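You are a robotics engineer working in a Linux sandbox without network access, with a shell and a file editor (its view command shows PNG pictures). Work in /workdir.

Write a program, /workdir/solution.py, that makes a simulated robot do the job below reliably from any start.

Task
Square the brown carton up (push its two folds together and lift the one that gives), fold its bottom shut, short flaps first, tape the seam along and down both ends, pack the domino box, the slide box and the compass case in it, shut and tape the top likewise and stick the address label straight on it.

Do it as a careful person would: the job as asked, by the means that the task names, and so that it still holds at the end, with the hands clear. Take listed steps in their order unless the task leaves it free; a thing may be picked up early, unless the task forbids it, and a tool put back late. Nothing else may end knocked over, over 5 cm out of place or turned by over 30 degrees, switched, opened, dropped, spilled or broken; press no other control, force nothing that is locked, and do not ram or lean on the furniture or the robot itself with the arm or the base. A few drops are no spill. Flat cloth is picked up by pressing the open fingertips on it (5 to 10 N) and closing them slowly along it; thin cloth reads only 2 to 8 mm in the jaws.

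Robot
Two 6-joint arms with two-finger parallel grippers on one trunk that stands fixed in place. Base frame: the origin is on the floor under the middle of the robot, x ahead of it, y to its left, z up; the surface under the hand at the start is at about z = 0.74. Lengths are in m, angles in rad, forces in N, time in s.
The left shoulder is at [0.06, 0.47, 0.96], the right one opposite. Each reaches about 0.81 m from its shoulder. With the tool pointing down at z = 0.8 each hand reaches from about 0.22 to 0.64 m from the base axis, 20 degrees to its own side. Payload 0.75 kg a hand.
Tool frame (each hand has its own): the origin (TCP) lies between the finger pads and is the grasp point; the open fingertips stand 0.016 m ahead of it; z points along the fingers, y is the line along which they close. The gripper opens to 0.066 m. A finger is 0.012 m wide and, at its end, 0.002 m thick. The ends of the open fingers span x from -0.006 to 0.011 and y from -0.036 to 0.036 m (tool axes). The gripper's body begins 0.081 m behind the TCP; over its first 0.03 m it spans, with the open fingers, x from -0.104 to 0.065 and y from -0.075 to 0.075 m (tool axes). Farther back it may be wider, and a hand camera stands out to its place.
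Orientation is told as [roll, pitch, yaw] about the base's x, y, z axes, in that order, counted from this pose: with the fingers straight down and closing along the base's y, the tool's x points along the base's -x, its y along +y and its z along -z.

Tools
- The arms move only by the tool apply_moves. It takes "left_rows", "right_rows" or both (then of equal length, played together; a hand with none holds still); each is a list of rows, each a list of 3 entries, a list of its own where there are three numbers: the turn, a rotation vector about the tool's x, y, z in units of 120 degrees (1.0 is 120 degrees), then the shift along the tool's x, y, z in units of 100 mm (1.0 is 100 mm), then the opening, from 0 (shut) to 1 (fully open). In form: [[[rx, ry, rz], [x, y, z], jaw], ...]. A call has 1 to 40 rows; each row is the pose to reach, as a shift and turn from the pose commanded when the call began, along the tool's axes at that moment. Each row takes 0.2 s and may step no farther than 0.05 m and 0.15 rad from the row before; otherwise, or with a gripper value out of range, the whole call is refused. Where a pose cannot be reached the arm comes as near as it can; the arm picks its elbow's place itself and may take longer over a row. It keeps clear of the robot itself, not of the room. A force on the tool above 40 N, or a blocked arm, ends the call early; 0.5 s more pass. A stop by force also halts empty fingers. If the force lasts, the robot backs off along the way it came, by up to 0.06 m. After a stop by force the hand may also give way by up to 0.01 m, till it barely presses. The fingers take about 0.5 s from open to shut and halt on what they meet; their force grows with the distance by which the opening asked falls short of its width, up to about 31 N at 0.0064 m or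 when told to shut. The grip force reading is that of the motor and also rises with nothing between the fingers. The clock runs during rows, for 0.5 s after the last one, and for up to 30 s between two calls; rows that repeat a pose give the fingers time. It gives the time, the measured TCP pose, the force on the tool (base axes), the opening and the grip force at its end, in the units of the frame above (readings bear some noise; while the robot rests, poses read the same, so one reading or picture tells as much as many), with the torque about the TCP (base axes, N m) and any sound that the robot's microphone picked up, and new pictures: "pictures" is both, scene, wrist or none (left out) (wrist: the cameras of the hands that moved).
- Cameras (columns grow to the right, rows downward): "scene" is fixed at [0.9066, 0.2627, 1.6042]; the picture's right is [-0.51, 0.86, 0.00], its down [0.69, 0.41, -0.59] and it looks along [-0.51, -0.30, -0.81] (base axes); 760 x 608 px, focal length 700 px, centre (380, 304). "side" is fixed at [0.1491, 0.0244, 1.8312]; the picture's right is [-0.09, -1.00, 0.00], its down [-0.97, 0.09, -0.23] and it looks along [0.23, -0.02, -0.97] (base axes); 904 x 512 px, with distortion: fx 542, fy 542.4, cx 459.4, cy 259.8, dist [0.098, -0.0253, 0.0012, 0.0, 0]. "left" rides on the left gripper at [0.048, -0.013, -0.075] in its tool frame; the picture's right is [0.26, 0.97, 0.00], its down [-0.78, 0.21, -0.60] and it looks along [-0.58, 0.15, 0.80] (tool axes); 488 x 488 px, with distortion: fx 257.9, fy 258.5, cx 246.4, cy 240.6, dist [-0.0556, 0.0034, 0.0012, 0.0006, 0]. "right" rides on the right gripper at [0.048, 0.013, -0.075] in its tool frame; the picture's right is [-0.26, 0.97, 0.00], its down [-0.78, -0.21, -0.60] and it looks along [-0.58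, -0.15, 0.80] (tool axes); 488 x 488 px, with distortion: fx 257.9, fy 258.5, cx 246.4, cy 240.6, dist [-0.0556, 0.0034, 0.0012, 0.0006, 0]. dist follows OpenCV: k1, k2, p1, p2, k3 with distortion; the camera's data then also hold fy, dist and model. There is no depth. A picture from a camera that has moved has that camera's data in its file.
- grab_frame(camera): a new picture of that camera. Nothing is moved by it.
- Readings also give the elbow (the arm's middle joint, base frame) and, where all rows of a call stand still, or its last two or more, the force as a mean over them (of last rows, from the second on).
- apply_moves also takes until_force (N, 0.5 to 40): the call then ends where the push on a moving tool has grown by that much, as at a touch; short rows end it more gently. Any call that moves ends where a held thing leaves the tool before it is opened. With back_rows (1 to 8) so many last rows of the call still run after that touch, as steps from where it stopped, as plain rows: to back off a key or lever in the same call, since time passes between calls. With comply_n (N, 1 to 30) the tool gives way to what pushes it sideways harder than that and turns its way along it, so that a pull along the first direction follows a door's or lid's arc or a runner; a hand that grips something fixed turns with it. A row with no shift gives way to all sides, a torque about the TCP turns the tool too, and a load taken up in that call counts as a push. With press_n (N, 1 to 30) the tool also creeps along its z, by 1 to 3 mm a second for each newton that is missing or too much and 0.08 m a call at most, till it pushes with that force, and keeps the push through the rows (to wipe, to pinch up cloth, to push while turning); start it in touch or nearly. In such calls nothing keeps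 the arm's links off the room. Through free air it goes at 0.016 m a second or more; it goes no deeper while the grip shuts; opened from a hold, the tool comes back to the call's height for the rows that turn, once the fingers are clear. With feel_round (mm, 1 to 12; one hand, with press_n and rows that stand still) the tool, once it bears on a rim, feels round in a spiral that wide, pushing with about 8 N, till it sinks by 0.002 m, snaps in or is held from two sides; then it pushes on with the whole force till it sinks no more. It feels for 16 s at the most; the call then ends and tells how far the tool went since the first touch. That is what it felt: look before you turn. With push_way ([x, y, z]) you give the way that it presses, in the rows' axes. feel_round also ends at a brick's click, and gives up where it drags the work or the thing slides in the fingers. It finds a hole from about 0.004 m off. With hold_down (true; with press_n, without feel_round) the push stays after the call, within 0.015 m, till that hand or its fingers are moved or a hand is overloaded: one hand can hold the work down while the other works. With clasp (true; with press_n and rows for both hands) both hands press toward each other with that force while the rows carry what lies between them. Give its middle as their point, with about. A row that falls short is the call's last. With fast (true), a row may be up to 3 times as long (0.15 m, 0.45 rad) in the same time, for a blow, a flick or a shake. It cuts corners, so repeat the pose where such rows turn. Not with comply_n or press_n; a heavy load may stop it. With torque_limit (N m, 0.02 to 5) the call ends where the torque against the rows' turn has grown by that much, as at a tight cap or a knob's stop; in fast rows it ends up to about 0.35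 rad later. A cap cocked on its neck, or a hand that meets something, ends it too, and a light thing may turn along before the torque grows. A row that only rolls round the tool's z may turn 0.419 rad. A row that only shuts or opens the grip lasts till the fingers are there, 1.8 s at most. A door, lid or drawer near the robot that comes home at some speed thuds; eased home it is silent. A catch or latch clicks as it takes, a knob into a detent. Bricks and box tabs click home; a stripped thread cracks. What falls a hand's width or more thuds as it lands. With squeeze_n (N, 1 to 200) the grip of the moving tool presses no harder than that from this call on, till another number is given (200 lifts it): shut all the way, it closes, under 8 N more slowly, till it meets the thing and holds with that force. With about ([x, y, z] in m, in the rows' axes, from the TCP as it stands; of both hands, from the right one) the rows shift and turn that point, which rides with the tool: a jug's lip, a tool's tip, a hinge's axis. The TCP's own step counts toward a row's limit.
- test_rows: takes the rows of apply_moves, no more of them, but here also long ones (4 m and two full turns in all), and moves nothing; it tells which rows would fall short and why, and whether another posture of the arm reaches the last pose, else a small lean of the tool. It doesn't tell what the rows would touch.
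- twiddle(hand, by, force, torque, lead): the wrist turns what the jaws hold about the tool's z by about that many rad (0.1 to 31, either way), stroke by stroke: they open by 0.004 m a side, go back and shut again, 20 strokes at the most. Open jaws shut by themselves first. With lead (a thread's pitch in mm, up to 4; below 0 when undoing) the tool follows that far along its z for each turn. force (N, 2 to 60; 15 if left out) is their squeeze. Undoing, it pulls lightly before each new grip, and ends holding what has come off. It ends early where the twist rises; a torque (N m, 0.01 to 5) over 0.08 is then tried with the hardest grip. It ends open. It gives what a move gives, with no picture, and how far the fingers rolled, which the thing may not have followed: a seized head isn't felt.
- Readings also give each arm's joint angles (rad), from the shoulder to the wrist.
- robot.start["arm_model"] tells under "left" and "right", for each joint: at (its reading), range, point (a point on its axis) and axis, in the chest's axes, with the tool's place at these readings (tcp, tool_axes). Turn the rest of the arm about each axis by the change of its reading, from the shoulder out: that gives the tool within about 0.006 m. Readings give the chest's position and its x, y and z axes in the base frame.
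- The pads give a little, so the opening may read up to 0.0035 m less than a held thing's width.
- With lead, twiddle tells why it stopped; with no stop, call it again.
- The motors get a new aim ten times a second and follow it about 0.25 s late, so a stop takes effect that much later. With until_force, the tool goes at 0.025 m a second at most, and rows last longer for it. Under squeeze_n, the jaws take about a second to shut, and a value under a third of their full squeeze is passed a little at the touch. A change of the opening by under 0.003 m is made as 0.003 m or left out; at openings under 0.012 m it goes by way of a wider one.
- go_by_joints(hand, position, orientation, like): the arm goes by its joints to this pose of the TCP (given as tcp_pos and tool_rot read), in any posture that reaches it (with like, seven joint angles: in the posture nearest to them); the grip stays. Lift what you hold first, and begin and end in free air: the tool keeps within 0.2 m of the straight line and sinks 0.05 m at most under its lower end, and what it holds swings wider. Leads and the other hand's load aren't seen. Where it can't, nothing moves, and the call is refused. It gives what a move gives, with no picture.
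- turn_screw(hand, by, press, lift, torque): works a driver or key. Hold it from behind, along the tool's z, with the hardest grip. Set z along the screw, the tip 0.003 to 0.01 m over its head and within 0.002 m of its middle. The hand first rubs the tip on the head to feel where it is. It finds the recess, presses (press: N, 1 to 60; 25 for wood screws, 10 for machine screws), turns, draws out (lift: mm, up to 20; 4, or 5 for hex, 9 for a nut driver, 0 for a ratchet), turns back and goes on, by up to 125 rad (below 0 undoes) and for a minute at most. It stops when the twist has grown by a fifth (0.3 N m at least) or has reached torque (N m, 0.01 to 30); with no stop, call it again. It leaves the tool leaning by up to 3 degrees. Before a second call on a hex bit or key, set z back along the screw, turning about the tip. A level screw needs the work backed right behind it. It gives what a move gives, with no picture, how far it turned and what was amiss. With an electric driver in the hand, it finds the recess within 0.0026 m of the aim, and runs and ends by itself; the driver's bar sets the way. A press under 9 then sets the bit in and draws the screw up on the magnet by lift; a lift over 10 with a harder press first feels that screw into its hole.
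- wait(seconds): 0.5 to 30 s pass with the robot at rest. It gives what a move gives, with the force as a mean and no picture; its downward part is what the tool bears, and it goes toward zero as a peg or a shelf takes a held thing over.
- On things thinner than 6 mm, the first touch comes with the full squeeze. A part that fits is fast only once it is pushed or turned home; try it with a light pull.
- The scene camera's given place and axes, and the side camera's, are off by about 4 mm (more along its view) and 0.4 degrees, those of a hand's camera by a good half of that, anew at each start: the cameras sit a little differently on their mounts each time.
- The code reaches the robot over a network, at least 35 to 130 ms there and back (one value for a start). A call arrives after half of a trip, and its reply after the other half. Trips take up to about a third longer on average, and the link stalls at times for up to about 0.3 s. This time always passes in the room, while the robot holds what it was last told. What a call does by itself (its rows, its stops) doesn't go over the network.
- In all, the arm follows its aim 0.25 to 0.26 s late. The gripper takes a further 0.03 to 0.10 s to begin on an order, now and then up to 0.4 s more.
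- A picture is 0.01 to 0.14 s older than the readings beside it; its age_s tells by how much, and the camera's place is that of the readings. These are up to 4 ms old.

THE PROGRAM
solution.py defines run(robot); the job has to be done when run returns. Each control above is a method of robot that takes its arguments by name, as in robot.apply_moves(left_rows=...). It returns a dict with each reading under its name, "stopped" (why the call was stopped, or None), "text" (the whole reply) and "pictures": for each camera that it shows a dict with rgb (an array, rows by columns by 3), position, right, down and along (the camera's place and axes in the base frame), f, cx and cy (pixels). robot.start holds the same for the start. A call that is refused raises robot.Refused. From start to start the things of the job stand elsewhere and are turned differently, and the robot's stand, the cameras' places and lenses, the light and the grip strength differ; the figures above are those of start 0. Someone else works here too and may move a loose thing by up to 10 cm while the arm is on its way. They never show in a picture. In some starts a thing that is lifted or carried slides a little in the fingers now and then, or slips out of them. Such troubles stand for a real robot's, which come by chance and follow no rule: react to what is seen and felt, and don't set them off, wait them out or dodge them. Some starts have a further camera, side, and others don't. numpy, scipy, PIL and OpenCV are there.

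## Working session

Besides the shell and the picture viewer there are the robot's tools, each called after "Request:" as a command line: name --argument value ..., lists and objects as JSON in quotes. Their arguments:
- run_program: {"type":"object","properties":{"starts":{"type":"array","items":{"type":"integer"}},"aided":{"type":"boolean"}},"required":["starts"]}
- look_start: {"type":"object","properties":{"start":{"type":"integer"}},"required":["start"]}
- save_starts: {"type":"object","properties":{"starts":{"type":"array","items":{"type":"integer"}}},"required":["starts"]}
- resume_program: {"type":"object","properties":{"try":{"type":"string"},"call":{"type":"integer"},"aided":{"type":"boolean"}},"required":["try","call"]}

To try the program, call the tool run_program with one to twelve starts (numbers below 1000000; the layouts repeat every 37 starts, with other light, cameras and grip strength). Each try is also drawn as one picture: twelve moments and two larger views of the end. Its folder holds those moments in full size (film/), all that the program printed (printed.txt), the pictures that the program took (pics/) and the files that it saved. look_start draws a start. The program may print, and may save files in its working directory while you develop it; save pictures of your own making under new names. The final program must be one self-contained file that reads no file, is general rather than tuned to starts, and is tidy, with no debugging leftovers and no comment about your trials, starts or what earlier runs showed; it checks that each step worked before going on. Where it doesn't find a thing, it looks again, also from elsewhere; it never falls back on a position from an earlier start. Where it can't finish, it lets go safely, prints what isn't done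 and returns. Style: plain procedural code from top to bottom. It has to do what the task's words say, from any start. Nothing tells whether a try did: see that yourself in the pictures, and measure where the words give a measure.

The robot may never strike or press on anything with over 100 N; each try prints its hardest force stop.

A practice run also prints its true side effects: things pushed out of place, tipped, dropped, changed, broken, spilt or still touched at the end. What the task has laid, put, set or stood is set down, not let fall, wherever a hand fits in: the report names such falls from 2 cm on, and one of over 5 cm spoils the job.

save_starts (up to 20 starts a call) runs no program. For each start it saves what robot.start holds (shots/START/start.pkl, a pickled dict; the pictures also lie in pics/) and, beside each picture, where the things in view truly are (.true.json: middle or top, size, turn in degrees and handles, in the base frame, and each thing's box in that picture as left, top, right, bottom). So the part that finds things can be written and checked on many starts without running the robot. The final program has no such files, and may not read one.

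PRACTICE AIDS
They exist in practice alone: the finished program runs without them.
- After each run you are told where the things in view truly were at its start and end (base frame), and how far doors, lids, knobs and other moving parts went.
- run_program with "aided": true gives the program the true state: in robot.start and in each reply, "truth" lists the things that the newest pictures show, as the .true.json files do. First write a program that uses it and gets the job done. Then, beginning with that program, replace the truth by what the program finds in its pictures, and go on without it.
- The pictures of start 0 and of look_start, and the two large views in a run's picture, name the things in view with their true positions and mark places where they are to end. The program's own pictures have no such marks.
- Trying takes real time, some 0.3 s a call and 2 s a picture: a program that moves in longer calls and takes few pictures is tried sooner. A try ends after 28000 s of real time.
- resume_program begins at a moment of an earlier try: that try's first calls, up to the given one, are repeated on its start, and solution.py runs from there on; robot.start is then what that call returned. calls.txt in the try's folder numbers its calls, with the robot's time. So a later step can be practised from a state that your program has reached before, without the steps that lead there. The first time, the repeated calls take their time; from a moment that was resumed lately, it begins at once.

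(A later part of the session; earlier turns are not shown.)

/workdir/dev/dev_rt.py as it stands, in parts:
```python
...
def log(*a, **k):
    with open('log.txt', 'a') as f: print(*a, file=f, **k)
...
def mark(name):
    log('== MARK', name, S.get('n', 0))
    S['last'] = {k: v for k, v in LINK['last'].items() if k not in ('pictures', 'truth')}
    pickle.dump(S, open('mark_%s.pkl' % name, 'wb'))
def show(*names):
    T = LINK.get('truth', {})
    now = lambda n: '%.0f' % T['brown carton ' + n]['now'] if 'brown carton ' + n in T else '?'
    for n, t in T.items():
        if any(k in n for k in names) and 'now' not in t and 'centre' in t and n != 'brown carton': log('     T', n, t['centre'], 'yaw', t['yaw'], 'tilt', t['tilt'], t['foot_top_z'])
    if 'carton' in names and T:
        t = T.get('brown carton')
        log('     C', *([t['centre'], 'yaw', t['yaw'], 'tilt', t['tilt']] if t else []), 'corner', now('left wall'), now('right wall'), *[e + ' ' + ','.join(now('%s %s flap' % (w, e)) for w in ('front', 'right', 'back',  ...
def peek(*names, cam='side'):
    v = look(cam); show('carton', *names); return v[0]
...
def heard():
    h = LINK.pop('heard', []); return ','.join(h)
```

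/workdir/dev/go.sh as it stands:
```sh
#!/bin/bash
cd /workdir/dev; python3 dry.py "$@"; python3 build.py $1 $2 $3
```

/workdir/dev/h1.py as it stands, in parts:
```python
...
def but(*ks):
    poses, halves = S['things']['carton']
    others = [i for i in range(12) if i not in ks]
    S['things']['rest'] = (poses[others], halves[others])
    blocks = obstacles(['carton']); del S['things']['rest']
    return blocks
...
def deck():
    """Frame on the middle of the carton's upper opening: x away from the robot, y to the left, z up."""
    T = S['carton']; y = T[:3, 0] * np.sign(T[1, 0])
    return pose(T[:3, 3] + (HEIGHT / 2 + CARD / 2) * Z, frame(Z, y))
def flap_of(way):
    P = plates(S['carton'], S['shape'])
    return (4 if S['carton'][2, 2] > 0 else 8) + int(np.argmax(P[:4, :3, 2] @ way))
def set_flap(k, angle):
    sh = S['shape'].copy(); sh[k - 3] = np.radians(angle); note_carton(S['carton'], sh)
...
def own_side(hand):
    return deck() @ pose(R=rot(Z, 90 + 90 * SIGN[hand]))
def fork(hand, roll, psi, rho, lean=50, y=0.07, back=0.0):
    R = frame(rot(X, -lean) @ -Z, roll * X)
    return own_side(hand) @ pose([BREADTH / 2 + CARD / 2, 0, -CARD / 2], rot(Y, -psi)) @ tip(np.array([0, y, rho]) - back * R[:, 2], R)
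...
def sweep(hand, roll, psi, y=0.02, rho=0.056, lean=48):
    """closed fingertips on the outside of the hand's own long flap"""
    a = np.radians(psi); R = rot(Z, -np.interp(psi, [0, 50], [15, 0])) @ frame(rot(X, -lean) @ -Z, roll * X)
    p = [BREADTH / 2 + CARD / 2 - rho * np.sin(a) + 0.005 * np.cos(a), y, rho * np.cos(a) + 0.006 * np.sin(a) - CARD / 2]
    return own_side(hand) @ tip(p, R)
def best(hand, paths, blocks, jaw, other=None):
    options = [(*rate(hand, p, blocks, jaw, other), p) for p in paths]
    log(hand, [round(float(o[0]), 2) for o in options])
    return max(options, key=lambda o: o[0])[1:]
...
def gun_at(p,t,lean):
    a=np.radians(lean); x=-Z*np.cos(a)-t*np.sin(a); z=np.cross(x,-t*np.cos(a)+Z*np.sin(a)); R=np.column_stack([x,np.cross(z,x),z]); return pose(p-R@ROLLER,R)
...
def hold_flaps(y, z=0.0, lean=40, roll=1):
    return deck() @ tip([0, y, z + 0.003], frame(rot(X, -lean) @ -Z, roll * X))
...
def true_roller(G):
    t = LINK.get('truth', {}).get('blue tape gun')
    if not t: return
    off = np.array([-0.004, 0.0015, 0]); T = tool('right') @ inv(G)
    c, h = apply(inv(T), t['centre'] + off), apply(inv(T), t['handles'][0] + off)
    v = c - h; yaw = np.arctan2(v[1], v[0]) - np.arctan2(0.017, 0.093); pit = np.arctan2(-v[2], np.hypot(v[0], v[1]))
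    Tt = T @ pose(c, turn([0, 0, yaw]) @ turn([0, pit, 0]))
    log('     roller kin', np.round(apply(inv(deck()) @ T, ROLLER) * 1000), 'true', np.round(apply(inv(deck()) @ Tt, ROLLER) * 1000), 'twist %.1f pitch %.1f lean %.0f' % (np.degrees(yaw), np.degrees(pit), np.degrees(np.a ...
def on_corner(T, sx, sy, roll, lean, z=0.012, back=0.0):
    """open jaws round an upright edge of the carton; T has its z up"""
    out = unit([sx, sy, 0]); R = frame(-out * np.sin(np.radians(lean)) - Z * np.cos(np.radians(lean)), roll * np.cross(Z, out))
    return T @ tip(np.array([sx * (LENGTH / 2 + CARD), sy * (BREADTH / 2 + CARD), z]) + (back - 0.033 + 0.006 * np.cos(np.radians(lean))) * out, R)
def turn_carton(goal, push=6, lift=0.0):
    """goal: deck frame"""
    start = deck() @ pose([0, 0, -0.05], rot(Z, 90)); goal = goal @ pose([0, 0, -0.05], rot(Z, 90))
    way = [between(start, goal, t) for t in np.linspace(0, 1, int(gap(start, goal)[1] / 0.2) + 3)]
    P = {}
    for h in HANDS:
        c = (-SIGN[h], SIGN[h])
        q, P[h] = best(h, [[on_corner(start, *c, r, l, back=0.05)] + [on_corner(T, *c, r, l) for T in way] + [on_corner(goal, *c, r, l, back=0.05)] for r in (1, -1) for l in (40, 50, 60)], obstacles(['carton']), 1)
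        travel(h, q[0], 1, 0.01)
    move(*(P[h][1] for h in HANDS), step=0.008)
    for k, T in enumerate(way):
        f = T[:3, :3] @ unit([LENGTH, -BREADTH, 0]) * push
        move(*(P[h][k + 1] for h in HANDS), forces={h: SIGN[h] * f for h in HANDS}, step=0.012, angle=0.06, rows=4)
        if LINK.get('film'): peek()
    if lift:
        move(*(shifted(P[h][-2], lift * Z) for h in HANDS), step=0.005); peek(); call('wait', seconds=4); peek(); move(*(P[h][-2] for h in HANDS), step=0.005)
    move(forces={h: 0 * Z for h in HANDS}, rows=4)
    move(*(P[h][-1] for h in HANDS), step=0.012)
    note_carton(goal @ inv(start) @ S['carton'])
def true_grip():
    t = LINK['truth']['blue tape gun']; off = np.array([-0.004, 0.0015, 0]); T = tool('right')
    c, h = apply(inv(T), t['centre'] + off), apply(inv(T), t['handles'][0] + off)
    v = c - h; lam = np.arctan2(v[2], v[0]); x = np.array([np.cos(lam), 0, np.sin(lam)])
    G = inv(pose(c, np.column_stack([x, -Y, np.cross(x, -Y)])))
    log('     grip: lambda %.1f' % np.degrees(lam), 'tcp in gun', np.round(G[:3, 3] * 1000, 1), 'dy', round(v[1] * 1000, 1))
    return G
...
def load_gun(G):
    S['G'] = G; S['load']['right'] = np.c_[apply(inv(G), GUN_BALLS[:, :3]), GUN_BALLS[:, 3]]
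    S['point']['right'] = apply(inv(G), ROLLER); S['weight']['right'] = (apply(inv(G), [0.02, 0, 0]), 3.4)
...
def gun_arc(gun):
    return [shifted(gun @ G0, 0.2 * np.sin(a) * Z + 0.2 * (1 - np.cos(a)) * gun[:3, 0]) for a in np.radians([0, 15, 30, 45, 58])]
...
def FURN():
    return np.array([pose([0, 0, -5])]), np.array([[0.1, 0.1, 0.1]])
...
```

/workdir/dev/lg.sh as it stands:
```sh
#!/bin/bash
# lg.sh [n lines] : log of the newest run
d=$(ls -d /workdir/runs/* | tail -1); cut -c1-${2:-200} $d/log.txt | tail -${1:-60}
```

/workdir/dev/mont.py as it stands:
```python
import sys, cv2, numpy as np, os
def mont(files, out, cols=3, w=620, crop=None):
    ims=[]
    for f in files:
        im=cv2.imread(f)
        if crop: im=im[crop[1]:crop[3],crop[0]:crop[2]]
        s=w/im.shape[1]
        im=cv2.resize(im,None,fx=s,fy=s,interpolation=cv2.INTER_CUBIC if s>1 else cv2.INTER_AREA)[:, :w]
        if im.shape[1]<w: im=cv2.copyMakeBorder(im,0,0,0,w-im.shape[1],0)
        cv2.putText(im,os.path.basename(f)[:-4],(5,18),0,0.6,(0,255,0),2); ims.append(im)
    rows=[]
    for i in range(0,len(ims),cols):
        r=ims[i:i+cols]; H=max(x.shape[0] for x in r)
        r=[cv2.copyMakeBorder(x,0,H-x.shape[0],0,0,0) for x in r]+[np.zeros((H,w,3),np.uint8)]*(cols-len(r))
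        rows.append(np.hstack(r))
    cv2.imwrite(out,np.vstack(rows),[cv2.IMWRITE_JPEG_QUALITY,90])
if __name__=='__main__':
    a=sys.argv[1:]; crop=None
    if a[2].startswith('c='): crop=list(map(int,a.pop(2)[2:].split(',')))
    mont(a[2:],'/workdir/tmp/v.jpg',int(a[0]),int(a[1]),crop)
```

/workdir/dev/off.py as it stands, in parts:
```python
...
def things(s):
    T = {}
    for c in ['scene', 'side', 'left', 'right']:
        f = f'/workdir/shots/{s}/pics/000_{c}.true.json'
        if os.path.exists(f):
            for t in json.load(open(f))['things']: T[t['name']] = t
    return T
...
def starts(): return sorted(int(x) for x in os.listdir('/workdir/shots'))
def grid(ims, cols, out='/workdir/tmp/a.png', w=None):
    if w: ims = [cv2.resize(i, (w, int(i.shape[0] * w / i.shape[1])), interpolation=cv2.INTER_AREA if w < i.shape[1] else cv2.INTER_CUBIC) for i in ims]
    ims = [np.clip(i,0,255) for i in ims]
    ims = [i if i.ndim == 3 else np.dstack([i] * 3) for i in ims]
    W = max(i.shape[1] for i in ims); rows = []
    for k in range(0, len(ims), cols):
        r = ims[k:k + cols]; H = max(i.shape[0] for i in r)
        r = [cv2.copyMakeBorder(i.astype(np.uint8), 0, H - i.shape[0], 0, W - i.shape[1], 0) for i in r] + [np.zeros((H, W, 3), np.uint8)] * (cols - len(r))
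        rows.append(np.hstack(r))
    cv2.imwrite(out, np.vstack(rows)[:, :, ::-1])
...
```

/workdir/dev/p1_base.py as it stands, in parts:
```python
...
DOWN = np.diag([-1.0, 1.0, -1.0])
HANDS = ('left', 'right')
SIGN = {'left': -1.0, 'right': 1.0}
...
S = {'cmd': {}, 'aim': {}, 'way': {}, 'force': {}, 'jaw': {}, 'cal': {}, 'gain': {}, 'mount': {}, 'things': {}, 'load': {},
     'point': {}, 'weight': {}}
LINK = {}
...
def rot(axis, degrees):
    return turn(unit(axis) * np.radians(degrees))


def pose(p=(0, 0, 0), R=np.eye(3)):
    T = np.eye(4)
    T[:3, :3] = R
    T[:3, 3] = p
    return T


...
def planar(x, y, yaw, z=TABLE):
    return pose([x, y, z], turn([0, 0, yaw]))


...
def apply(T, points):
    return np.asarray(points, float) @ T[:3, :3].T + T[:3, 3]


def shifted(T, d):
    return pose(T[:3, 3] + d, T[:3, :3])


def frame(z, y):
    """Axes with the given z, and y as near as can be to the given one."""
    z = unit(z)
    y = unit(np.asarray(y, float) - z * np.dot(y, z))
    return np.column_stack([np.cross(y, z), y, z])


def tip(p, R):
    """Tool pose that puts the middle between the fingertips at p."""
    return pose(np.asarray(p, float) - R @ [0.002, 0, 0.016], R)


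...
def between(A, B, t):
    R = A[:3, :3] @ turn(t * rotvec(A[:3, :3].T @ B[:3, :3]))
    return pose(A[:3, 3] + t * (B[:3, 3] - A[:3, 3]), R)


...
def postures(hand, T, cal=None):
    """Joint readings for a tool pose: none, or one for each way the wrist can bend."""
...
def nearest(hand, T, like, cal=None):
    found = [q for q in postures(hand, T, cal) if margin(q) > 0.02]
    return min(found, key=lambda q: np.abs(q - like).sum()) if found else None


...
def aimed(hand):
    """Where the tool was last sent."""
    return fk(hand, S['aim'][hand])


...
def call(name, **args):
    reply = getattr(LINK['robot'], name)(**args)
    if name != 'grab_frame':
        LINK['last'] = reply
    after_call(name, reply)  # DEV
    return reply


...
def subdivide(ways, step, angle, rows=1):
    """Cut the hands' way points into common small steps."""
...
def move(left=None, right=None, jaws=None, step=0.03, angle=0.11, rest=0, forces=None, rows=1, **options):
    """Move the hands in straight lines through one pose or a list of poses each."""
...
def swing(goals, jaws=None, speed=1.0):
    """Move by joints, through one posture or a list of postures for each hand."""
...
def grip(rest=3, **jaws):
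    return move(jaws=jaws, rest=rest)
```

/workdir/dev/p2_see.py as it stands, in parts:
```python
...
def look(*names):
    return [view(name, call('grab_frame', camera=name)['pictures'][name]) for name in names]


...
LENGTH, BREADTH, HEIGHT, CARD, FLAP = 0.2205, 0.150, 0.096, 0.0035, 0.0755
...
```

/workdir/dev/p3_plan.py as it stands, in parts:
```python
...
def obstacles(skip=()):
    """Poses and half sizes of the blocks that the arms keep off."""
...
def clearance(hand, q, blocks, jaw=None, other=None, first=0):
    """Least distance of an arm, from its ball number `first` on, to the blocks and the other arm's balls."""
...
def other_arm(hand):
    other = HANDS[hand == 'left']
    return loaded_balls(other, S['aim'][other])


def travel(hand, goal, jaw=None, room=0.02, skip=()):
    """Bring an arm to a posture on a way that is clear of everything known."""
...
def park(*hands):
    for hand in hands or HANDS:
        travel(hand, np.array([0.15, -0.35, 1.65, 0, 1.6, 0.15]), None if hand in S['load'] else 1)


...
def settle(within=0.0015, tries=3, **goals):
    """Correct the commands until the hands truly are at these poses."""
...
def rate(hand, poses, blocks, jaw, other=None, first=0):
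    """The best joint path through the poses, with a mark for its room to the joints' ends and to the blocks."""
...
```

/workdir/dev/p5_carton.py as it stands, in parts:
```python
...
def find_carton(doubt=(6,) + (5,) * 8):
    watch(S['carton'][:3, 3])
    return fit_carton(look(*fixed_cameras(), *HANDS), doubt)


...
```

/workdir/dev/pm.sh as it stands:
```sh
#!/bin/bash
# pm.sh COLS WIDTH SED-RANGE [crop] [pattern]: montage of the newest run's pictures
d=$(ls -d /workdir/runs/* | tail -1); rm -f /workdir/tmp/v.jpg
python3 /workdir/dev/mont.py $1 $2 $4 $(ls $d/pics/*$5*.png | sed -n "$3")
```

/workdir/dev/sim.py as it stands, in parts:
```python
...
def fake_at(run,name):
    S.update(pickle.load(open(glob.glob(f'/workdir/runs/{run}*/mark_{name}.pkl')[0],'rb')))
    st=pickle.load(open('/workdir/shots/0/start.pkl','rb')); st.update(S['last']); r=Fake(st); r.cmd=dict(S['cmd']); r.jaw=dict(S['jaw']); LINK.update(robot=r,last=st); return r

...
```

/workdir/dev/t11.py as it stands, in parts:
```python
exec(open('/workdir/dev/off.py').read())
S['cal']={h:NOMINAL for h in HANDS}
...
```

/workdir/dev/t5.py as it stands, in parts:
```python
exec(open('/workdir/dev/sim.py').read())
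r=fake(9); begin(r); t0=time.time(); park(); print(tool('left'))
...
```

```bash
cd /workdir/dev && cat >> h1.py <<'E'
def on_short(hand, roll, angle, lean, rho=0.048, x=0.0, opening=0.0):
    """fingertips on the outside of the short flap at the hand's own end; they are spread across the carton"""
    a = np.radians(angle); R = frame(rot(X, -lean) @ -Z, roll * X)
    n = np.array([0, np.cos(a), np.sin(a)])
    p = np.array([x, LENGTH / 2 + CARD / 2 - rho * np.sin(a), rho * np.cos(a) - 1.5 * CARD]) + n * (CARD / 2 + 0.0055 * abs(n @ R[:, 0]))
    return own_side(hand) @ tip(p, R)
def close_flaps():
    D = deck(); near = flap_of(-D[:3, 0]); far = flap_of(D[:3, 0]); A = flap_of(-D[:3, 1]); B = flap_of(D[:3, 1])
    angles = (-25, 0, 20, 45, 70, 90, 108); P = {}
    for h, k in zip(HANDS, (B, A)):
        q, P[h] = best(h, [[on_short(h, r, a, 48) for a in angles] for r in (1, -1)], but(k, k % 4), 0.5)
        travel(h, q[0], 0.5, 0.012)
    move(*(P[h][1:4] for h in HANDS), step=0.006); peek()
    move(*(P[h][4:] for h in HANDS), step=0.006); peek(); call('wait', seconds=8)
    move(right=P['right'][-2:2:-1] + [shifted(P['right'][3], 0.03 * Z - 0.02 * D[:3, 1])], step=0.012); peek()
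    set_flap(A, 62); set_flap(B, 105)
    f = lambda roll, psi, rho=-0.002, **k: fork('right', roll, psi, rho, 40, 0.078, **k)
    qr, pr = best('right', [[f(r, 0, 0.06), f(r, 0), f(r, 18), f(r, 36), f(r, 54), f(r, 20), f(r, 20, back=0.1)] for r in (1, -1)], obstacles(['carton']), 0.5)
    travel('right', qr[0], 0.4, 0.008); move(right=pr[1], step=0.01); peek(); grip(right=0); peek()
    move(right=pr[2:5], step=0.006, angle=0.05); peek(); look('scene')
    set_flap(A, 90); set_flap(B, 90); set_flap(near, 50)
    move(left=[P['left'][-2], shifted(P['left'][-2], 0.06 * Z + 0.06 * D[:3, 1])], step=0.012); peek()
    q, path = best('left', [[sweep('left', r, a) for a in (-22, 0, 20, 40, 60, 75, 90)] for r in (1, -1)], but(far, far % 4), 0, other_arm('left'))
    travel('left', q[0], 0, 0.008)
    move(left=path[1:4], step=0.006); peek()
    move(left=path[4:], step=0.006); move(forces={'left': -10 * Z}, rows=3); peek(); set_flap(far, 90)
    move(right=pr[5], step=0.006, angle=0.05); grip(right=0.35); peek(); move(right=pr[6], step=0.01); peek(); set_flap(near, 25)
    q, path = best('right', [[sweep('right', r, a) for a in (0, 20, 40, 60, 75, 90)] for r in (1, -1)], but(near, near % 4), 0, other_arm('right'))
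    travel('right', q[0], 0, 0.008)
    move(right=path[1:], step=0.006); move(forces={'right': -10 * Z}, rows=3); peek(); set_flap(near, 90); look('scene')
    call('wait', seconds=30)
    move(*(shifted(aimed(h), 0.07 * Z - 0.03 * SIGN[h] * Y) for h in HANDS), forces={h: 0 * Z for h in HANDS}, step=0.01); peek()
    set_flap(near, 53); set_flap(far, 53)
E
cat > x32.py <<'E'
def experiment(robot):
    LINK['quiet'] = True
    close_flaps(); find_carton()
    move(jaws={'right': 1}); mark('top')
E
./go.sh x32.py 056 packed v | grep -v '^#'
```

```text
left [0.12, 0.18]
right [0.08, 0.14]
right [0.35, 0.39]
left [-0.04, -0.04]
right [0.03, 0.08]
dry ok, t=104
resume 056_start9 call 478
```

Request:
resume_program --try "056_start9" --call 478 --aided true

```text
start 9: the program ran to its end; ended at 1049 s after 45 calls; force stops 0; side effects: none; picture: runs/057_start9/film.png
truly, at the start (base frame, m): brown carton middle [0.45, 0.067, 0.742], turned -90.0 degrees; domino box middle [0.402, 0.382, 0.758], turned 126.0 degrees; brown carton inside top [0.408, 0.067, 0.818], turned -90.0 degrees; slide box middle [0.284, 0.271, 0.758], turned -89.0 degrees; compass case middle [0.492, -0.448, 0.755], turned -164.0 degrees; address label middle [0.526, 0.308, 0.815], turned -90.0 degrees; brown carton back bottom flap middle [0.364, -0.082, 0.751], turned to 0.0 degrees (shut 90.0, open 0.0); label feeder middle [0.561, 0.307, 0.777], turned -90.0 degrees; brown carton back wall middle [0.45, -0.082, 0.751], turned to 178.0 degrees (shut 90.0, open 0.0); brown carton front bottom flap middle [0.364, 0.067, 0.742], turned to 0.0 degrees (shut 90.0, open 0.0); brown carton back top flap middle [0.536, -0.082, 0.751], turned to 0.0 degrees (shut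 90.0, open 0.0); brown carton left bottom flap middle [0.368, 0.103, 0.748], turned to 0.0 degrees (shut 90.0, open 0.0); blue tape gun middle [0.454, -0.304, 0.769], turned 10.0 degrees; brown carton left wall middle [0.45, 0.103, 0.748], turned to 2.0 degrees (shut 90.0, open 0.0); brown carton front top flap middle [0.536, 0.067, 0.742], turned to 0.0 degrees (shut 90.0, open 0.0); brown carton left top flap middle [0.532, 0.103, 0.748], turned to 0.0 degrees (shut 90.0, open 0.0)
truly, at the end (base frame, m): brown carton middle [0.426, 0.014, 0.79], turned -87.0 degrees; domino box middle [0.35, -0.024, 0.765], turned 3.0 degrees; slide box middle [0.357, 0.043, 0.765], turned -178.0 degrees; compass case middle [0.366, 0.011, 0.797], turned -175.0 degrees; address label middle [0.526, 0.308, 0.815], turned -90.0 degrees; brown carton left top flap middle [0.346, 0.081, 0.835], turned to 88.2 degrees (shut 90.0, open 0.0); brown carton left wall middle [0.343, 0.119, 0.79], turned to 88.6 degrees (shut 90.0, open 0.0); brown carton right top flap middle [0.353, -0.066, 0.835], turned to 88.1 degrees (shut 90.0, open 0.0); brown carton back top flap middle [0.303, 0.003, 0.861], turned to 52.5 degrees (shut 90.0, open 0.0); brown carton front top flap middle [0.396, 0.012, 0.861], turned to 52.7 degrees (shut 90.0, open 0.0); brown carton right wall middle [0.356, -0.104, 0.79], turned to 88.6 degrees (shut 90.0, open 0.0); brown carton back wall middle [0.273, 0.001, 0.79], turned to 91.4 degrees (shut 90.0, open 0.0); label feeder middle [0.561, 0.307, 0.777], turned -90.0 degrees; brown carton right bottom flap middle [0.353, -0.066, 0.745], turned to 89.7 degrees (shut 90.0, open 0.0); blue tape gun middle [0.459, -0.3, 0.769], turned 9.0 degrees
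truly, parts that move: brown carton back bottom flap turns from 90 (shut) to 0 (open) degrees: 0 at the start, 0 to 90.2 on the way, 90 at the end; brown carton back wall turns from 90 (shut) to 0 (open) degrees: 178 at the start, 91.4 to 178 on the way, 91.4 at the end; brown carton front bottom flap turns from 90 (shut) to 0 (open) degrees: 0 at the start, 0 to 90.2 on the way, 90 at the end; brown carton back top flap turns from 90 (shut) to 0 (open) degrees: 0 at the start, -2.1 to 90.3 on the way, 52.5 at the end; brown carton left bottom flap turns from 90 (shut) to 0 (open) degrees: 0 at the start, 0 to 89.9 on the way, 89.7 at the end; brown carton left wall turns from 90 (shut) to 0 (open) degrees: 2 at the start, 2 to 88.6 on the way, 88.6 at the end; brown carton front top flap turns from 90 (shut) to 0 (open) degrees: 0 at the start, 0 to 90.3 on the way, 52.7 at the end; brown carton left top flap turns from 90 (shut) to 0 (open) degrees: 0 at the start, 0 to 111.2 on the way, 88.2 at the end
```

```bash
cd /workdir/dev && ./lg.sh 40 160
```

```text
left [0.12, 0.18]
right [0.08, 0.14]
     C [0.44, 0.001, 0.79] yaw -92.0 tilt 90 corner 87 87 bottom 90,90,?,90 top 0,40,0,37
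     C [0.44, 0.001, 0.79] yaw -92.0 tilt 90 corner 87 87 bottom 90,90,?,90 top 0,99,0,103
     C [0.44, 0.001, 0.79] yaw -92.0 tilt 90 corner 87 87 bottom 90,?,90,90 top 0,59,0,104
right [0.35, 0.39]
     C [0.44, 0.001, 0.79] yaw -92.0 tilt 90 corner 87 87 bottom 90,?,90,90 top 0,87,0,105
     C [0.441, 0.0, 0.79] yaw -92.0 tilt 90 corner 87 87 bottom 90,?,90,90 top 0,84,-2,105
     C [0.432, 0.007, 0.792] yaw -89.0 tilt 90 corner 88 88 bottom 90,90,?,90 top 0,88,44,111
     C [0.428, 0.013, 0.791] yaw -87.0 tilt 90 corner 88 88 bottom 90,90,90,? top 0,88,47,85
left [-0.04, -0.04]
     C [0.427, 0.014, 0.791] yaw -87.0 tilt 90 corner 88 88 bottom 90,90,90,? top 19,88,49,86
     C [0.427, 0.014, 0.79] yaw -87.0 tilt 90 corner 89 89 bottom 90,90,90,? top 42,88,49,88
     C [0.426, 0.014, 0.79] yaw -87.0 tilt 90 corner 89 89 bottom 90,90,?,90 top 90,92,21,90
     C [0.426, 0.014, 0.79] yaw -87.0 tilt 90 corner 89 89 bottom 90,?,90,90 top 90,90,21,90
right [0.03, 0.08]
     C [0.426, 0.014, 0.79] yaw -87.0 tilt 90 corner 89 89 bottom 90,90,90,? top 90,90,90,90
     C [0.426, 0.014, 0.79] yaw -87.0 tilt 90 corner 89 89 bottom 90,90,90,90 top 53,88,52,88
  FIT [0.346 0.009 0.791] yaw -86.6 shape [88 87 90 88 88 54 90 54 88] match 0.80 edges 102/113 156/219 104/150 142/191
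      err mean [-3.5  1.2  0.5] max dev [0.7 0.8 1.1]
     C [0.426, 0.014, 0.79] yaw -87.0 tilt 90 corner 89 89 bottom ?,90,?,90 top 53,88,52,88
== MARK top 523
```

```bash
cd /workdir/dev && d=$(ls -d ../runs/* | tail -1); ls $d/pics | grep png | tr '\n' ' '; ./pm.sh 3 420 '6p;10p;11p' c=330,120,630,380 side
```

```text
549_side.png 551_side.png 554_side.png 557_side.png 560_side.png 562_side.png 563_scene.png 565_side.png 568_side.png 571_side.png 574_side.png 576_side.png 580_side.png 581_scene.png 584_side.png 587_side.png 588_scene.png 589_left.png 590_right.png 
```

View /workdir/tmp/v.jpg

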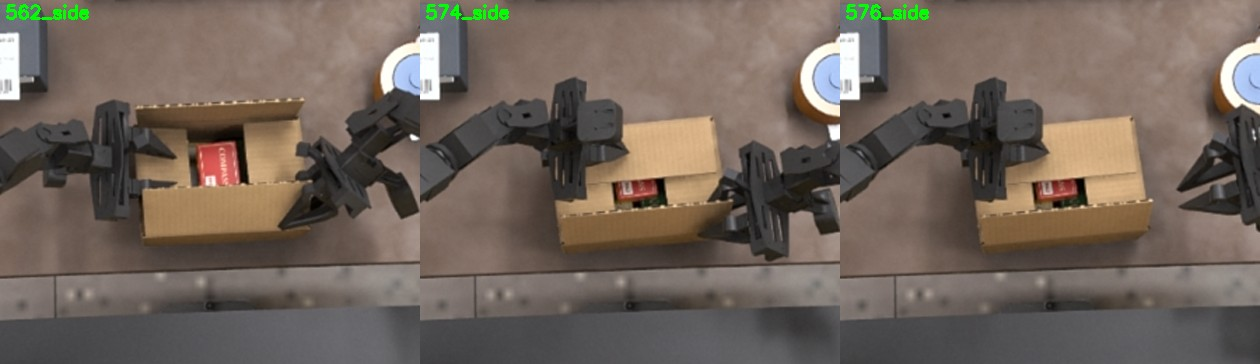

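```bash
cd /workdir/dev && cat >> h1.py <<'E'
def take_gun(gun):
    arc = gun_arc(gun)
    q, path = best('right', [[shifted(arc[0], 0.09 * Z)] + arc + [shifted(arc[-1], 0.1 * Z)]], obstacles(['gun']), 0.8)
    travel('right', q[0], 0.8); move(right=arc[0], step=0.015); settle(right=arc[0]); grip(right=0, rest=6)
    move(right=arc[1:], step=0.012); del S['things']['gun']
    G = pose([-0.0606, -0.017, -0.013], rot(Y, -46.2) @ DOWN @ rot(Z, 180)); load_gun(G)
    move(right=path[-1]); look('scene', 'side', 'right')
    if 'truth' in LINK: true_grip()
def tape_seam():
    G = S['G']; D = deck(); t = D[:3, 1]; near = flap_of(-D[:3, 0]); far = flap_of(D[:3, 0])
    def at(s, z, L, tw=6, x=0): return gun_at(apply(D, [x, s, z]), t, L) @ pose(G[:3, 3], rot(Z, -tw) @ G[:3, :3])
    def see(*c): look('scene', *c); true_roller(G); log('         ', heard())
    def side(x, s, az, z=0): return D @ tip([x, s, z + 0.003], rot(Z, az) @ frame(rot(Y, 52) @ -Z, Y))
    F = 6.5; e = 0.114; r = 0.0125 - 0.002
    q, path = best('left', [[hold_flaps(0.01, z, 55, -1) for z in (0.07, 0.03, 0)]], obstacles(['carton']), 1)
    travel('left', q[0], 1, 0.008); move(left=path[1:], step=0.008); move(forces={'left': -20 * Z}, rows=4); peek(); set_flap(near, 90); set_flap(far, 90)
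    q, path = best('right', [[at(-0.15, 0.03, 12), at(-0.15, -0.05, 0), at(-0.11, 0, 10), at(-0.1, 0, 40), at(0, 0, 45), at(0.12, 0, 55), at(0.135, -0.012, 63), at(0.12, -0.05, 60)]], FURN(), 0.3); log(np.degrees(q[::3]).round())
    travel('right', q[0], None, 0.012); move(right=at(-0.15, -0.05, 0), step=0.012); see()
    move(right=at(-e - r, -0.05, 2), step=0.006); move(forces={'right': F * t}, rows=5); see()
    move(right=at(-e - r, 0.002, 4), step=0.005); see()
    for s, z, L, fs, fz in ((-0.124, 0.004, 35, 6, 0), (-0.12, 0.018, 37, 5.5, 0), (-0.09, r, 38, 2, -7)):
        move(right=at(s, z, L), forces={'right': fs * t + fz * Z}, step=0.004, angle=0.05); see()
    move(left=hold_flaps(0.08, 0, 55, -1), right=at(-0.03, r, 42), forces={'left': -10 * Z}, step=0.008); see('left')
    move(left=shifted(aimed('left'), 0.025 * Z), forces={'left': 0 * Z}, rows=4)
    way = [S['aim']['left']]
    for T in (side(0.045, 0.09, 75, 0.025), side(0.058, 0.07, 30, 0.025), side(0.058, 0.03, 0, 0.025)): way.append(nearest('left', T, way[-1]))
    log(np.degrees(way).round())
    swing({'left': way[1:]}, {'left': 0}); move(left=side(0.058, 0.03, 0), step=0.008)
    move(forces={'left': -20 * Z}, rows=4); see('left')
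    move(jaws={'right': 0}); mark('half')
    move(right=at(0.105, r, 50), step=0.006); see()
    move(right=at(0.120, r - 0.002, 50), forces={'right': -5 * Z}, step=0.003); see()
    move(right=at(0.135, 0.010, 55, 0), forces={'right': 0 * Z}, step=0.004, rows=4); see()
    move(right=at(0.135, -0.012, 63, 0, 0.008), step=0.005, angle=0.05); see()
    move(right=at(e + r, -0.012, 63, 0, 0.008), step=0.004); see(); move(right=at(e + r, -0.014, 60, -5.5, 0.012), forces={'right': -F * t}, rows=6); see()
    move(right=at(e + r, -0.05, 60, -5.5, 0.012), step=0.005); see('left')
    for L in (50, 44, 38): move(right=at(e + r + (60 - L) * 0.0002, -0.05, L, -5.5, 0.012), forces={'right': -4 * t}, step=0.004, angle=0.04); see()
    move(right=at(0.15, -0.05, 36, -5.5), forces={'right': 0 * Z}, step=0.005); see()
    move(right=at(0.14, 0.05, 45, -5.5), step=0.008); move(right=at(0.05, 0.09, 45, -5.5)); see('side'); show('carton')
    move(left=shifted(aimed('left'), 0.04 * Z), forces={'left': 0 * Z}, rows=4)
    move(jaws={'right': 0}); mark('cut')
E
cat > x33.py <<'E'
def experiment(robot):
    LINK['quiet'] = 2
    turn_carton(planar(0.37, -0.03, np.radians(157 - 90), deck()[2, 3]), 5)
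    find_carton(); park('left'); move(jaws={'right': 1}); mark('turned')
    gun = planar(0.455, -0.299, np.radians(9), 0.769)
    take_gun(gun); move(jaws={'right': 0}); mark('gun')
    tape_seam()
E
./go.sh x33.py 057 top v | grep -v '^#'
```

```text
left [0.01, -0.5, -0.94, 0.07, 0.13, -0.12]
right [-inf, -inf, -inf, -inf, -0.33, -0.38]
right [0.05]
left [0.35]
right [0.42]
[[ 36.  22.  67.  23.  51. -41.]
 [ 33.  26.  72.  33.  48. -47.]
 [ 62.  12.  98. -47.  28.  17.]
 [ 90.  21.  92. -67.  53.  43.]
 [101.  38.  83. -74.  65.  51.]]
          
          
          
          
          
          
          
[[  81.   28.  106.  -85.   43.  -61.]
 [  72.   17.  122. -107.   26.  -52.]
 [  47.   19.  119.  -86.  -29. -123.]
 [  38.   35.   90. -121.  -60. -112.]]
          
          
          
          
          
          
          
          
          
          
          
          
          
dry ok, t=124
resume 057_start9 call 523
```

```bash
cd /workdir/dev && cat > /tmp/lay.py <<'E'
exec(open('/workdir/dev/off.py').read())
ims=[]
for s in range(37):
    T=things(s); im=np.full((230,330,3),255,np.uint8)
    P=lambda p:(np.c_[165-p[:,1]*270, 225-(p[:,0]-0.1)*270]*8).astype(np.int32)
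    def box(c,size,yaw,col,th=-1):
        pts=apply(planar(c[0],c[1],np.radians(yaw)),np.array([[1,1,0],[1,-1,0],[-1,-1,0],[-1,1,0]])*np.array([size[0]/2,size[1]/2,0]))
        cv2.fillConvexPoly(im,P(pts),col,cv2.LINE_AA,3) if th<0 else cv2.polylines(im,[P(pts)],True,col,1,cv2.LINE_AA,3)
    c=T['brown carton']; a=np.radians(c['yaw']); box(np.array(c['centre'][:2])+0.075*np.array([np.cos(a),np.sin(a)]),(0.3705,0.247),c['yaw'],(220,190,150))
    for n,col in (('domino box',(0,160,0)),('slide box',(230,200,0)),('compass case',(220,0,0)),('blue tape gun',(80,120,255)),('label feeder',(60,60,60)),('address label',(200,200,200))):
        if n in T: box(T[n]['centre'],T[n]['size'],T[n]['yaw'],col)
    box((0.36,0),(0.157,0.228),0,(0,0,0),1); box((0.37,-0.03),(0.157,0.228),67,(255,0,255),1); box((0,0),(0.35,1.4),0,(120,120,120))
    cv2.putText(im,str(s),(3,15),0,0.5,(0,0,0),1); cv2.rectangle(im,(0,0),(329,229),(0,0,0),1)
    ims.append(im[40:])
    cv2.putText(ims[-1],str(s),(3,15),0,0.5,(0,0,0),1)
grid(ims,5,'/workdir/tmp/a.png',300)
E
python3 /tmp/lay.py
```

```text
Traceback (most recent call last):
  File "/tmp/lay.py", line 9, in <module>
    c=T['brown carton']; a=np.radians(c['yaw']); box(np.array(c['centre'][:2])+0.075*np.array([np.cos(a),np.sin(a)]),(0.3705,0.247),c['yaw'],(220,190,150))
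      ~^^^^^^^^^^^^^^^^
KeyError: 'brown carton'
```

View /workdir/tmp/a.png

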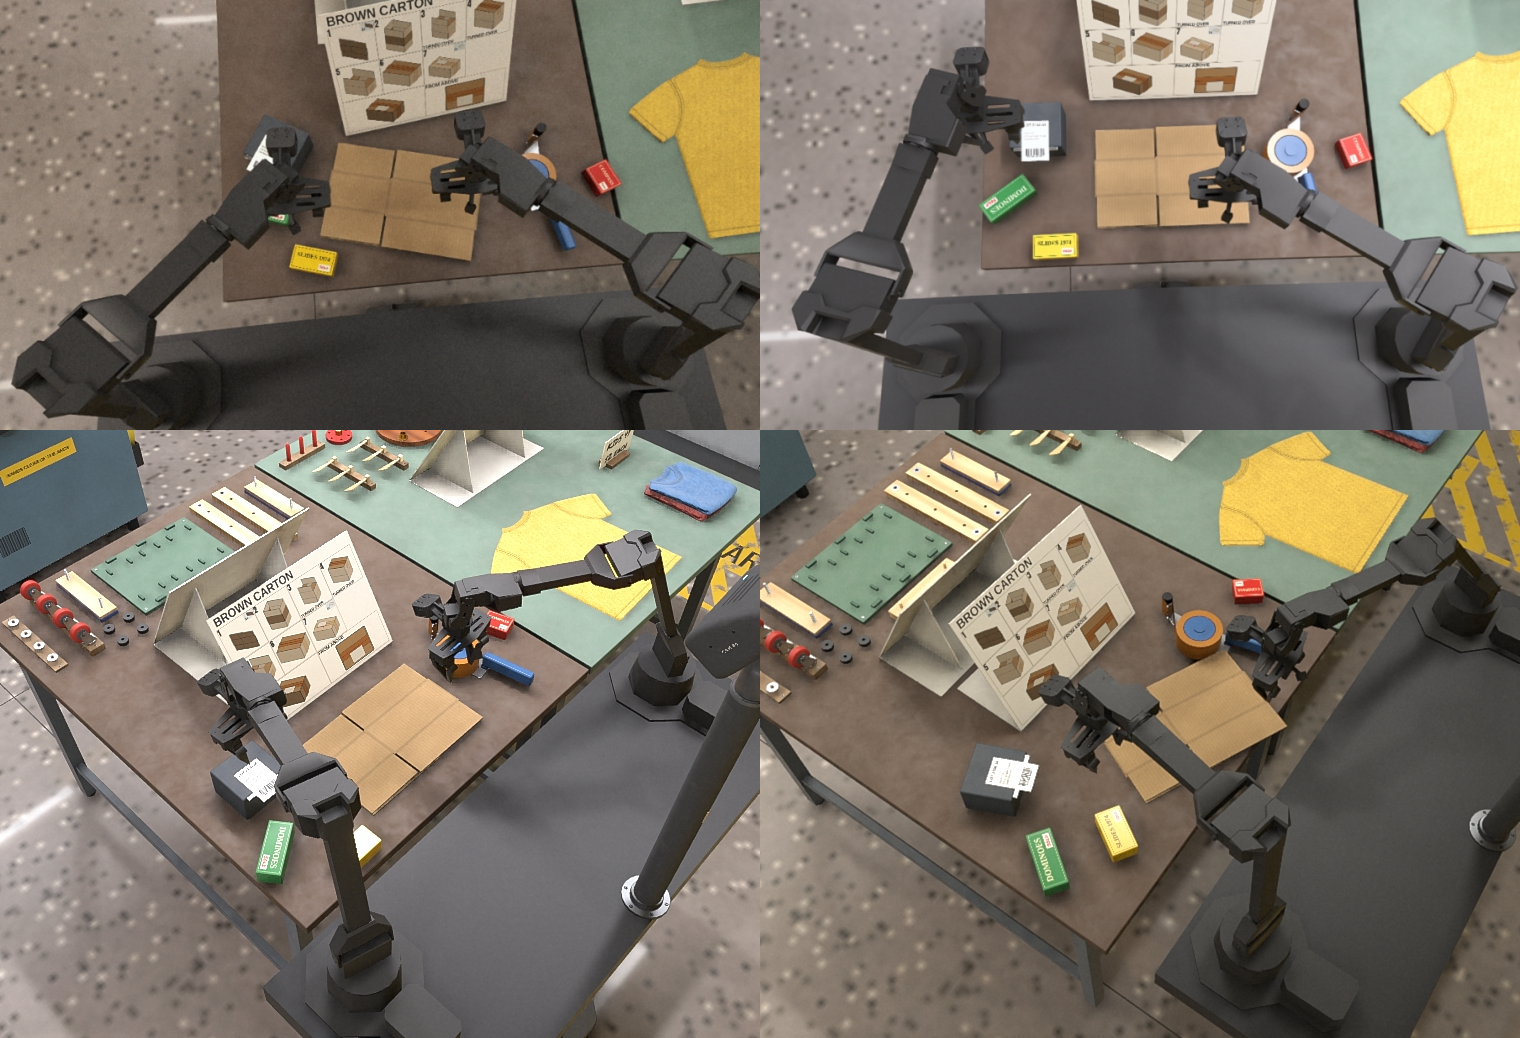

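```bash
cd /workdir/dev && python3 - <<'E'
s=open('/tmp/lay.py').read()
s=s.replace("c=T['brown carton']; a=np.radians(c['yaw']); box(np.array(c['centre'][:2])+0.075*np.array([np.cos(a),np.sin(a)]),(0.3705,0.247),c['yaw'],(220,190,150))",
"c=T.get('brown carton') or things(s+37).get('brown carton')\n    if c: a=np.radians(c['yaw']); box(np.array(c['centre'][:2])+0.075*np.array([np.cos(a),np.sin(a)]),(0.3705,0.247),c['yaw'],(220,190,150))")
s=s.replace("grid(ims,5,'/workdir/tmp/a.png',300)","grid([i[:, 20:320] for i in ims],5,'/workdir/tmp/a.png',270)")
open('/tmp/lay.py','w').write(s)
E
python3 /tmp/lay.py
```

```text
(no output)
```

View /workdir/tmp/a.png

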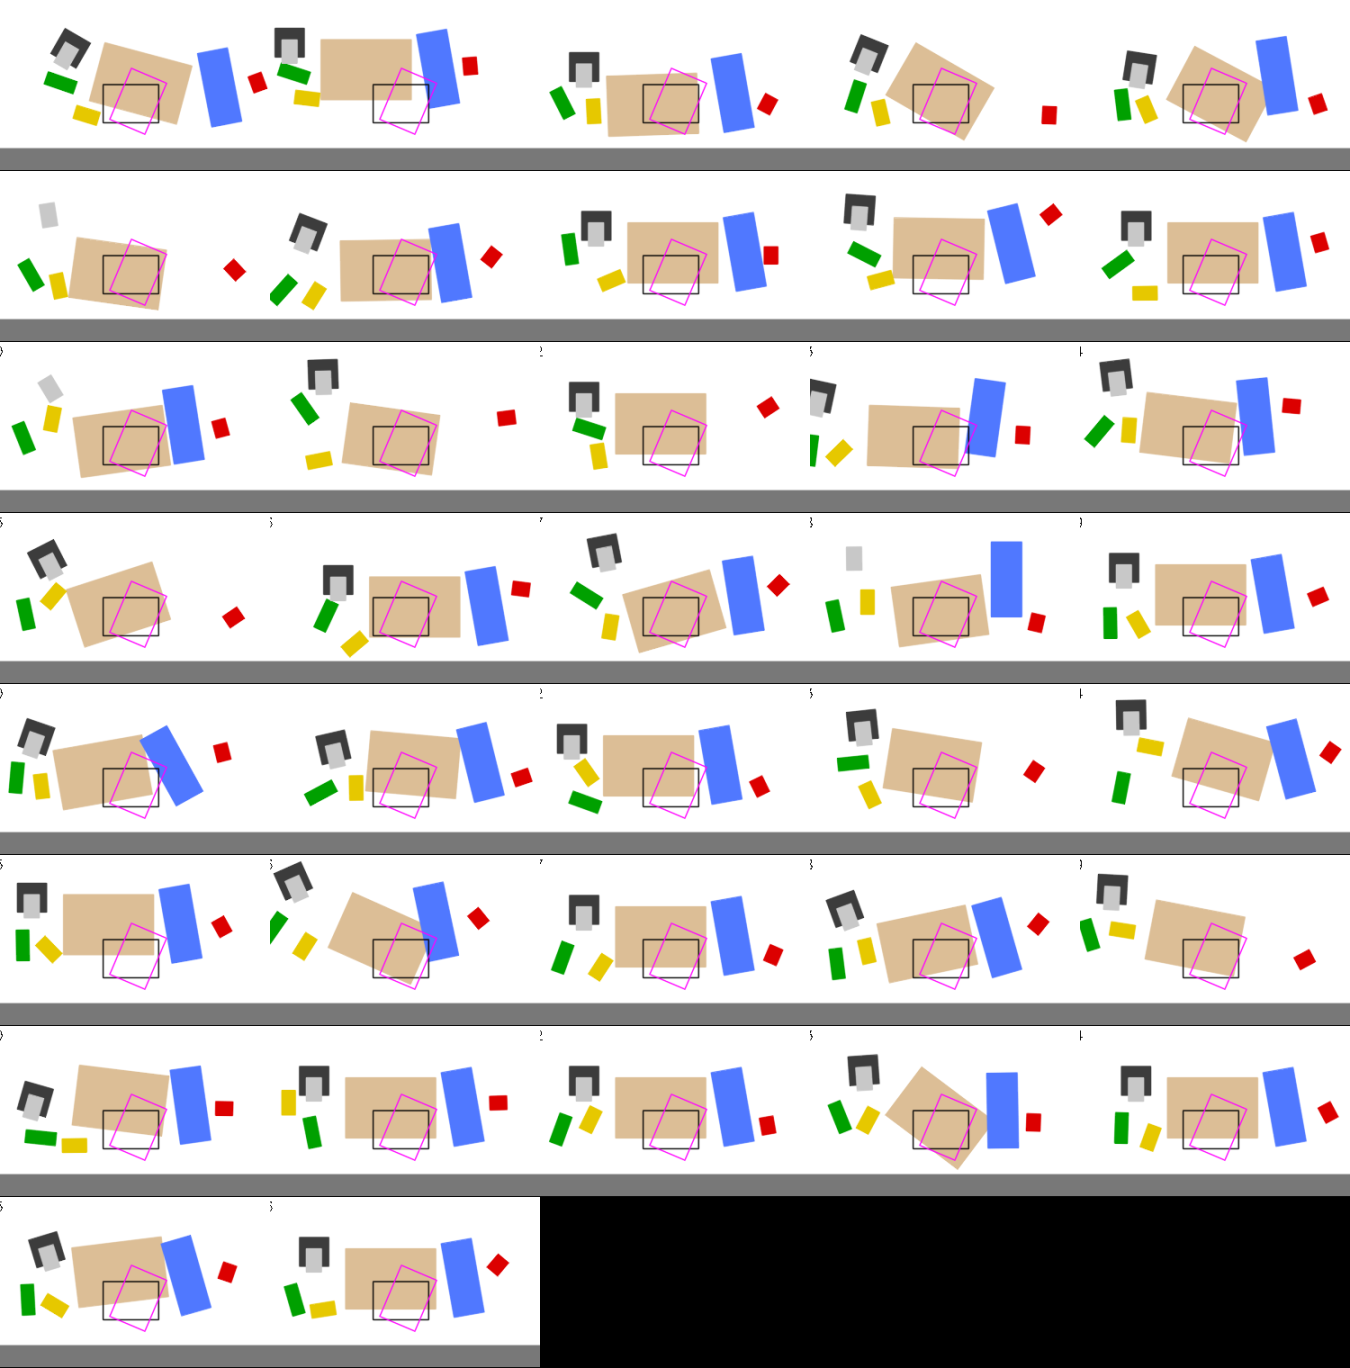

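```bash
cd /workdir/dev && cat > /tmp/dbg.py <<'E'
exec(open('/workdir/dev/sim.py').read()); exec(open('/workdir/dev/h1.py').read())
r=fake_at('057','top')
def detail(hand, poses, blocks, jaw):
    poses = poses[:1] + subdivide({hand: poses}, 0.08, 0.3)[hand]
    for start in postures(hand, poses[0]):
        q=start; out=[]
        for T in poses:
            q2=nearest(hand,T,q)
            if q2 is None: out.append('X'); continue
            q=q2; out.append('%s c%d'%(np.degrees(q).round().astype(int).tolist(),1000*clearance(hand,q,blocks,jaw)))
        print(hand,*out[::2],sep='\n   ')
E
cat > /tmp/a.py <<'E'
exec(open('/tmp/dbg.py').read())
print(S['things'].keys())
for z in (0.012,0.03):
  for cx in (0.36,0.39):
    goal=planar(0.37, -0.03, np.radians(157 - 90), deck()[2, 3])
    start = planar(cx,0,0,deck()[2,3]) @ pose([0, 0, -0.05], rot(Z, 90)); goal = goal @ pose([0, 0, -0.05], rot(Z, 90))
    way = [between(start, goal, t) for t in np.linspace(0, 1, 8)]
    for h in HANDS:
        c = (-SIGN[h], SIGN[h])
        print(z,cx,h,[round(float(rate(h,[on_corner(start, *c, r, l,z, back=0.03)] + [on_corner(T, *c, r, l,z) for T in way] + [on_corner(goal, *c, r, l,z, back=0.03)],obstacles(['carton']),1)[0]),2) for r in (1,-1) for l in (20,30,40,50)])
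h='right';c=(-1,1)
detail(h,[on_corner(T, *c, -1, 40,0.03) for T in way],obstacles(['carton']),1)
E
python3 /tmp/a.py
```

```text
dict_keys(['board', 'feeder', 'carton', 'gun'])
0.012 0.36 left [0.2, 0.07, 0.02, -0.15, 0.4, 0.12, 0.07, 0.18]
0.012 0.36 right [-inf, -inf, -inf, -inf, 0.36, -inf, -inf, 0.02]
0.012 0.39 left [0.2, 0.07, 0.02, -0.17, 0.39, 0.12, 0.07, 0.14]
0.012 0.39 right [-inf, -inf, -inf, -inf, 0.38, 0.1, -inf, 0.14]
0.03 0.36 left [0.18, 0.12, 0.02, 0.07, 0.46, 0.18, 0.05, 0.25]
0.03 0.36 right [-inf, -inf, -inf, -inf, 0.42, 0.14, -inf, 0.1]
0.03 0.39 left [0.18, 0.12, 0.01, 0.06, 0.42, 0.17, 0.05, 0.18]
0.03 0.39 right [-inf, -inf, -inf, -inf, 0.44, 0.16, -inf, 0.16]
right
   [57, 18, 125, -105, 8, 116] c65
   [43, 18, 124, -86, -13, 71] c74
   [33, 24, 113, -112, -33, 74] c54
   [28, 33, 96, -127, -52, 72] c50
right
   [57, 18, 125, 75, -8, -64] c65
   [43, 18, 124, 94, 13, -109] c74
   [33, 24, 113, 68, 33, -106] c54
   [28, 33, 96, 53, 52, -108] c50
```

```bash
cd /workdir/dev && python3 - <<'E'
s=open('h1.py').read()
old=s[s.index("        q, P[h] = best(h, [[on_corner(start"):s.index("        travel(h, q[0], 1, 0.01)\n    move(*(P[h][1] for h in HANDS), step=0.008)\n    for k, T in enumerate(way):")]
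new='''        paths = [[shifted(on_corner(start, *c, r, l, 0.028, 0.025), 0.02 * Z)] + [on_corner(T, *c, r, l, 0.028) for T in way] + [shifted(on_corner(goal, *c, r, l, 0.028, 0.025), 0.02 * Z)] for r in (1, -1) for l in (20, 30, 40, 50)]
        own = [min([clearance(h, q, S['things']['carton'], 1, first=14) for q in postures(h, p[1])] or [-1]) for p in paths]; log(np.round(own, 3))
        q, P[h] = best(h, [p for p, o in zip(paths, own) if o > 0.008], obstacles(['carton']), 1)
'''
s=s.replace(old,new); open('h1.py','w').write(s)
E
./go.sh x33.py 057 top v | grep -v '^#' | grep -v '^ *$' | head -8; python3 dry.py x33.py 057 top
```

```text
[0.038 0.047 0.053 0.054 0.036 0.045 0.053 0.054]
left [0.18, 0.16, 0.02, 0.09, 0.47, 0.22, 0.06, 0.29]
[0.036 0.044 0.05  0.054 0.037 0.046 0.053 0.054]
right [-inf, -inf, -inf, -inf, 0.45, 0.14, -inf, 0.2]
right [0.07]
left [0.35]
right [0.42]
[[ 36.  22.  67.  23.  51. -41.]
dry ok, t=115
```

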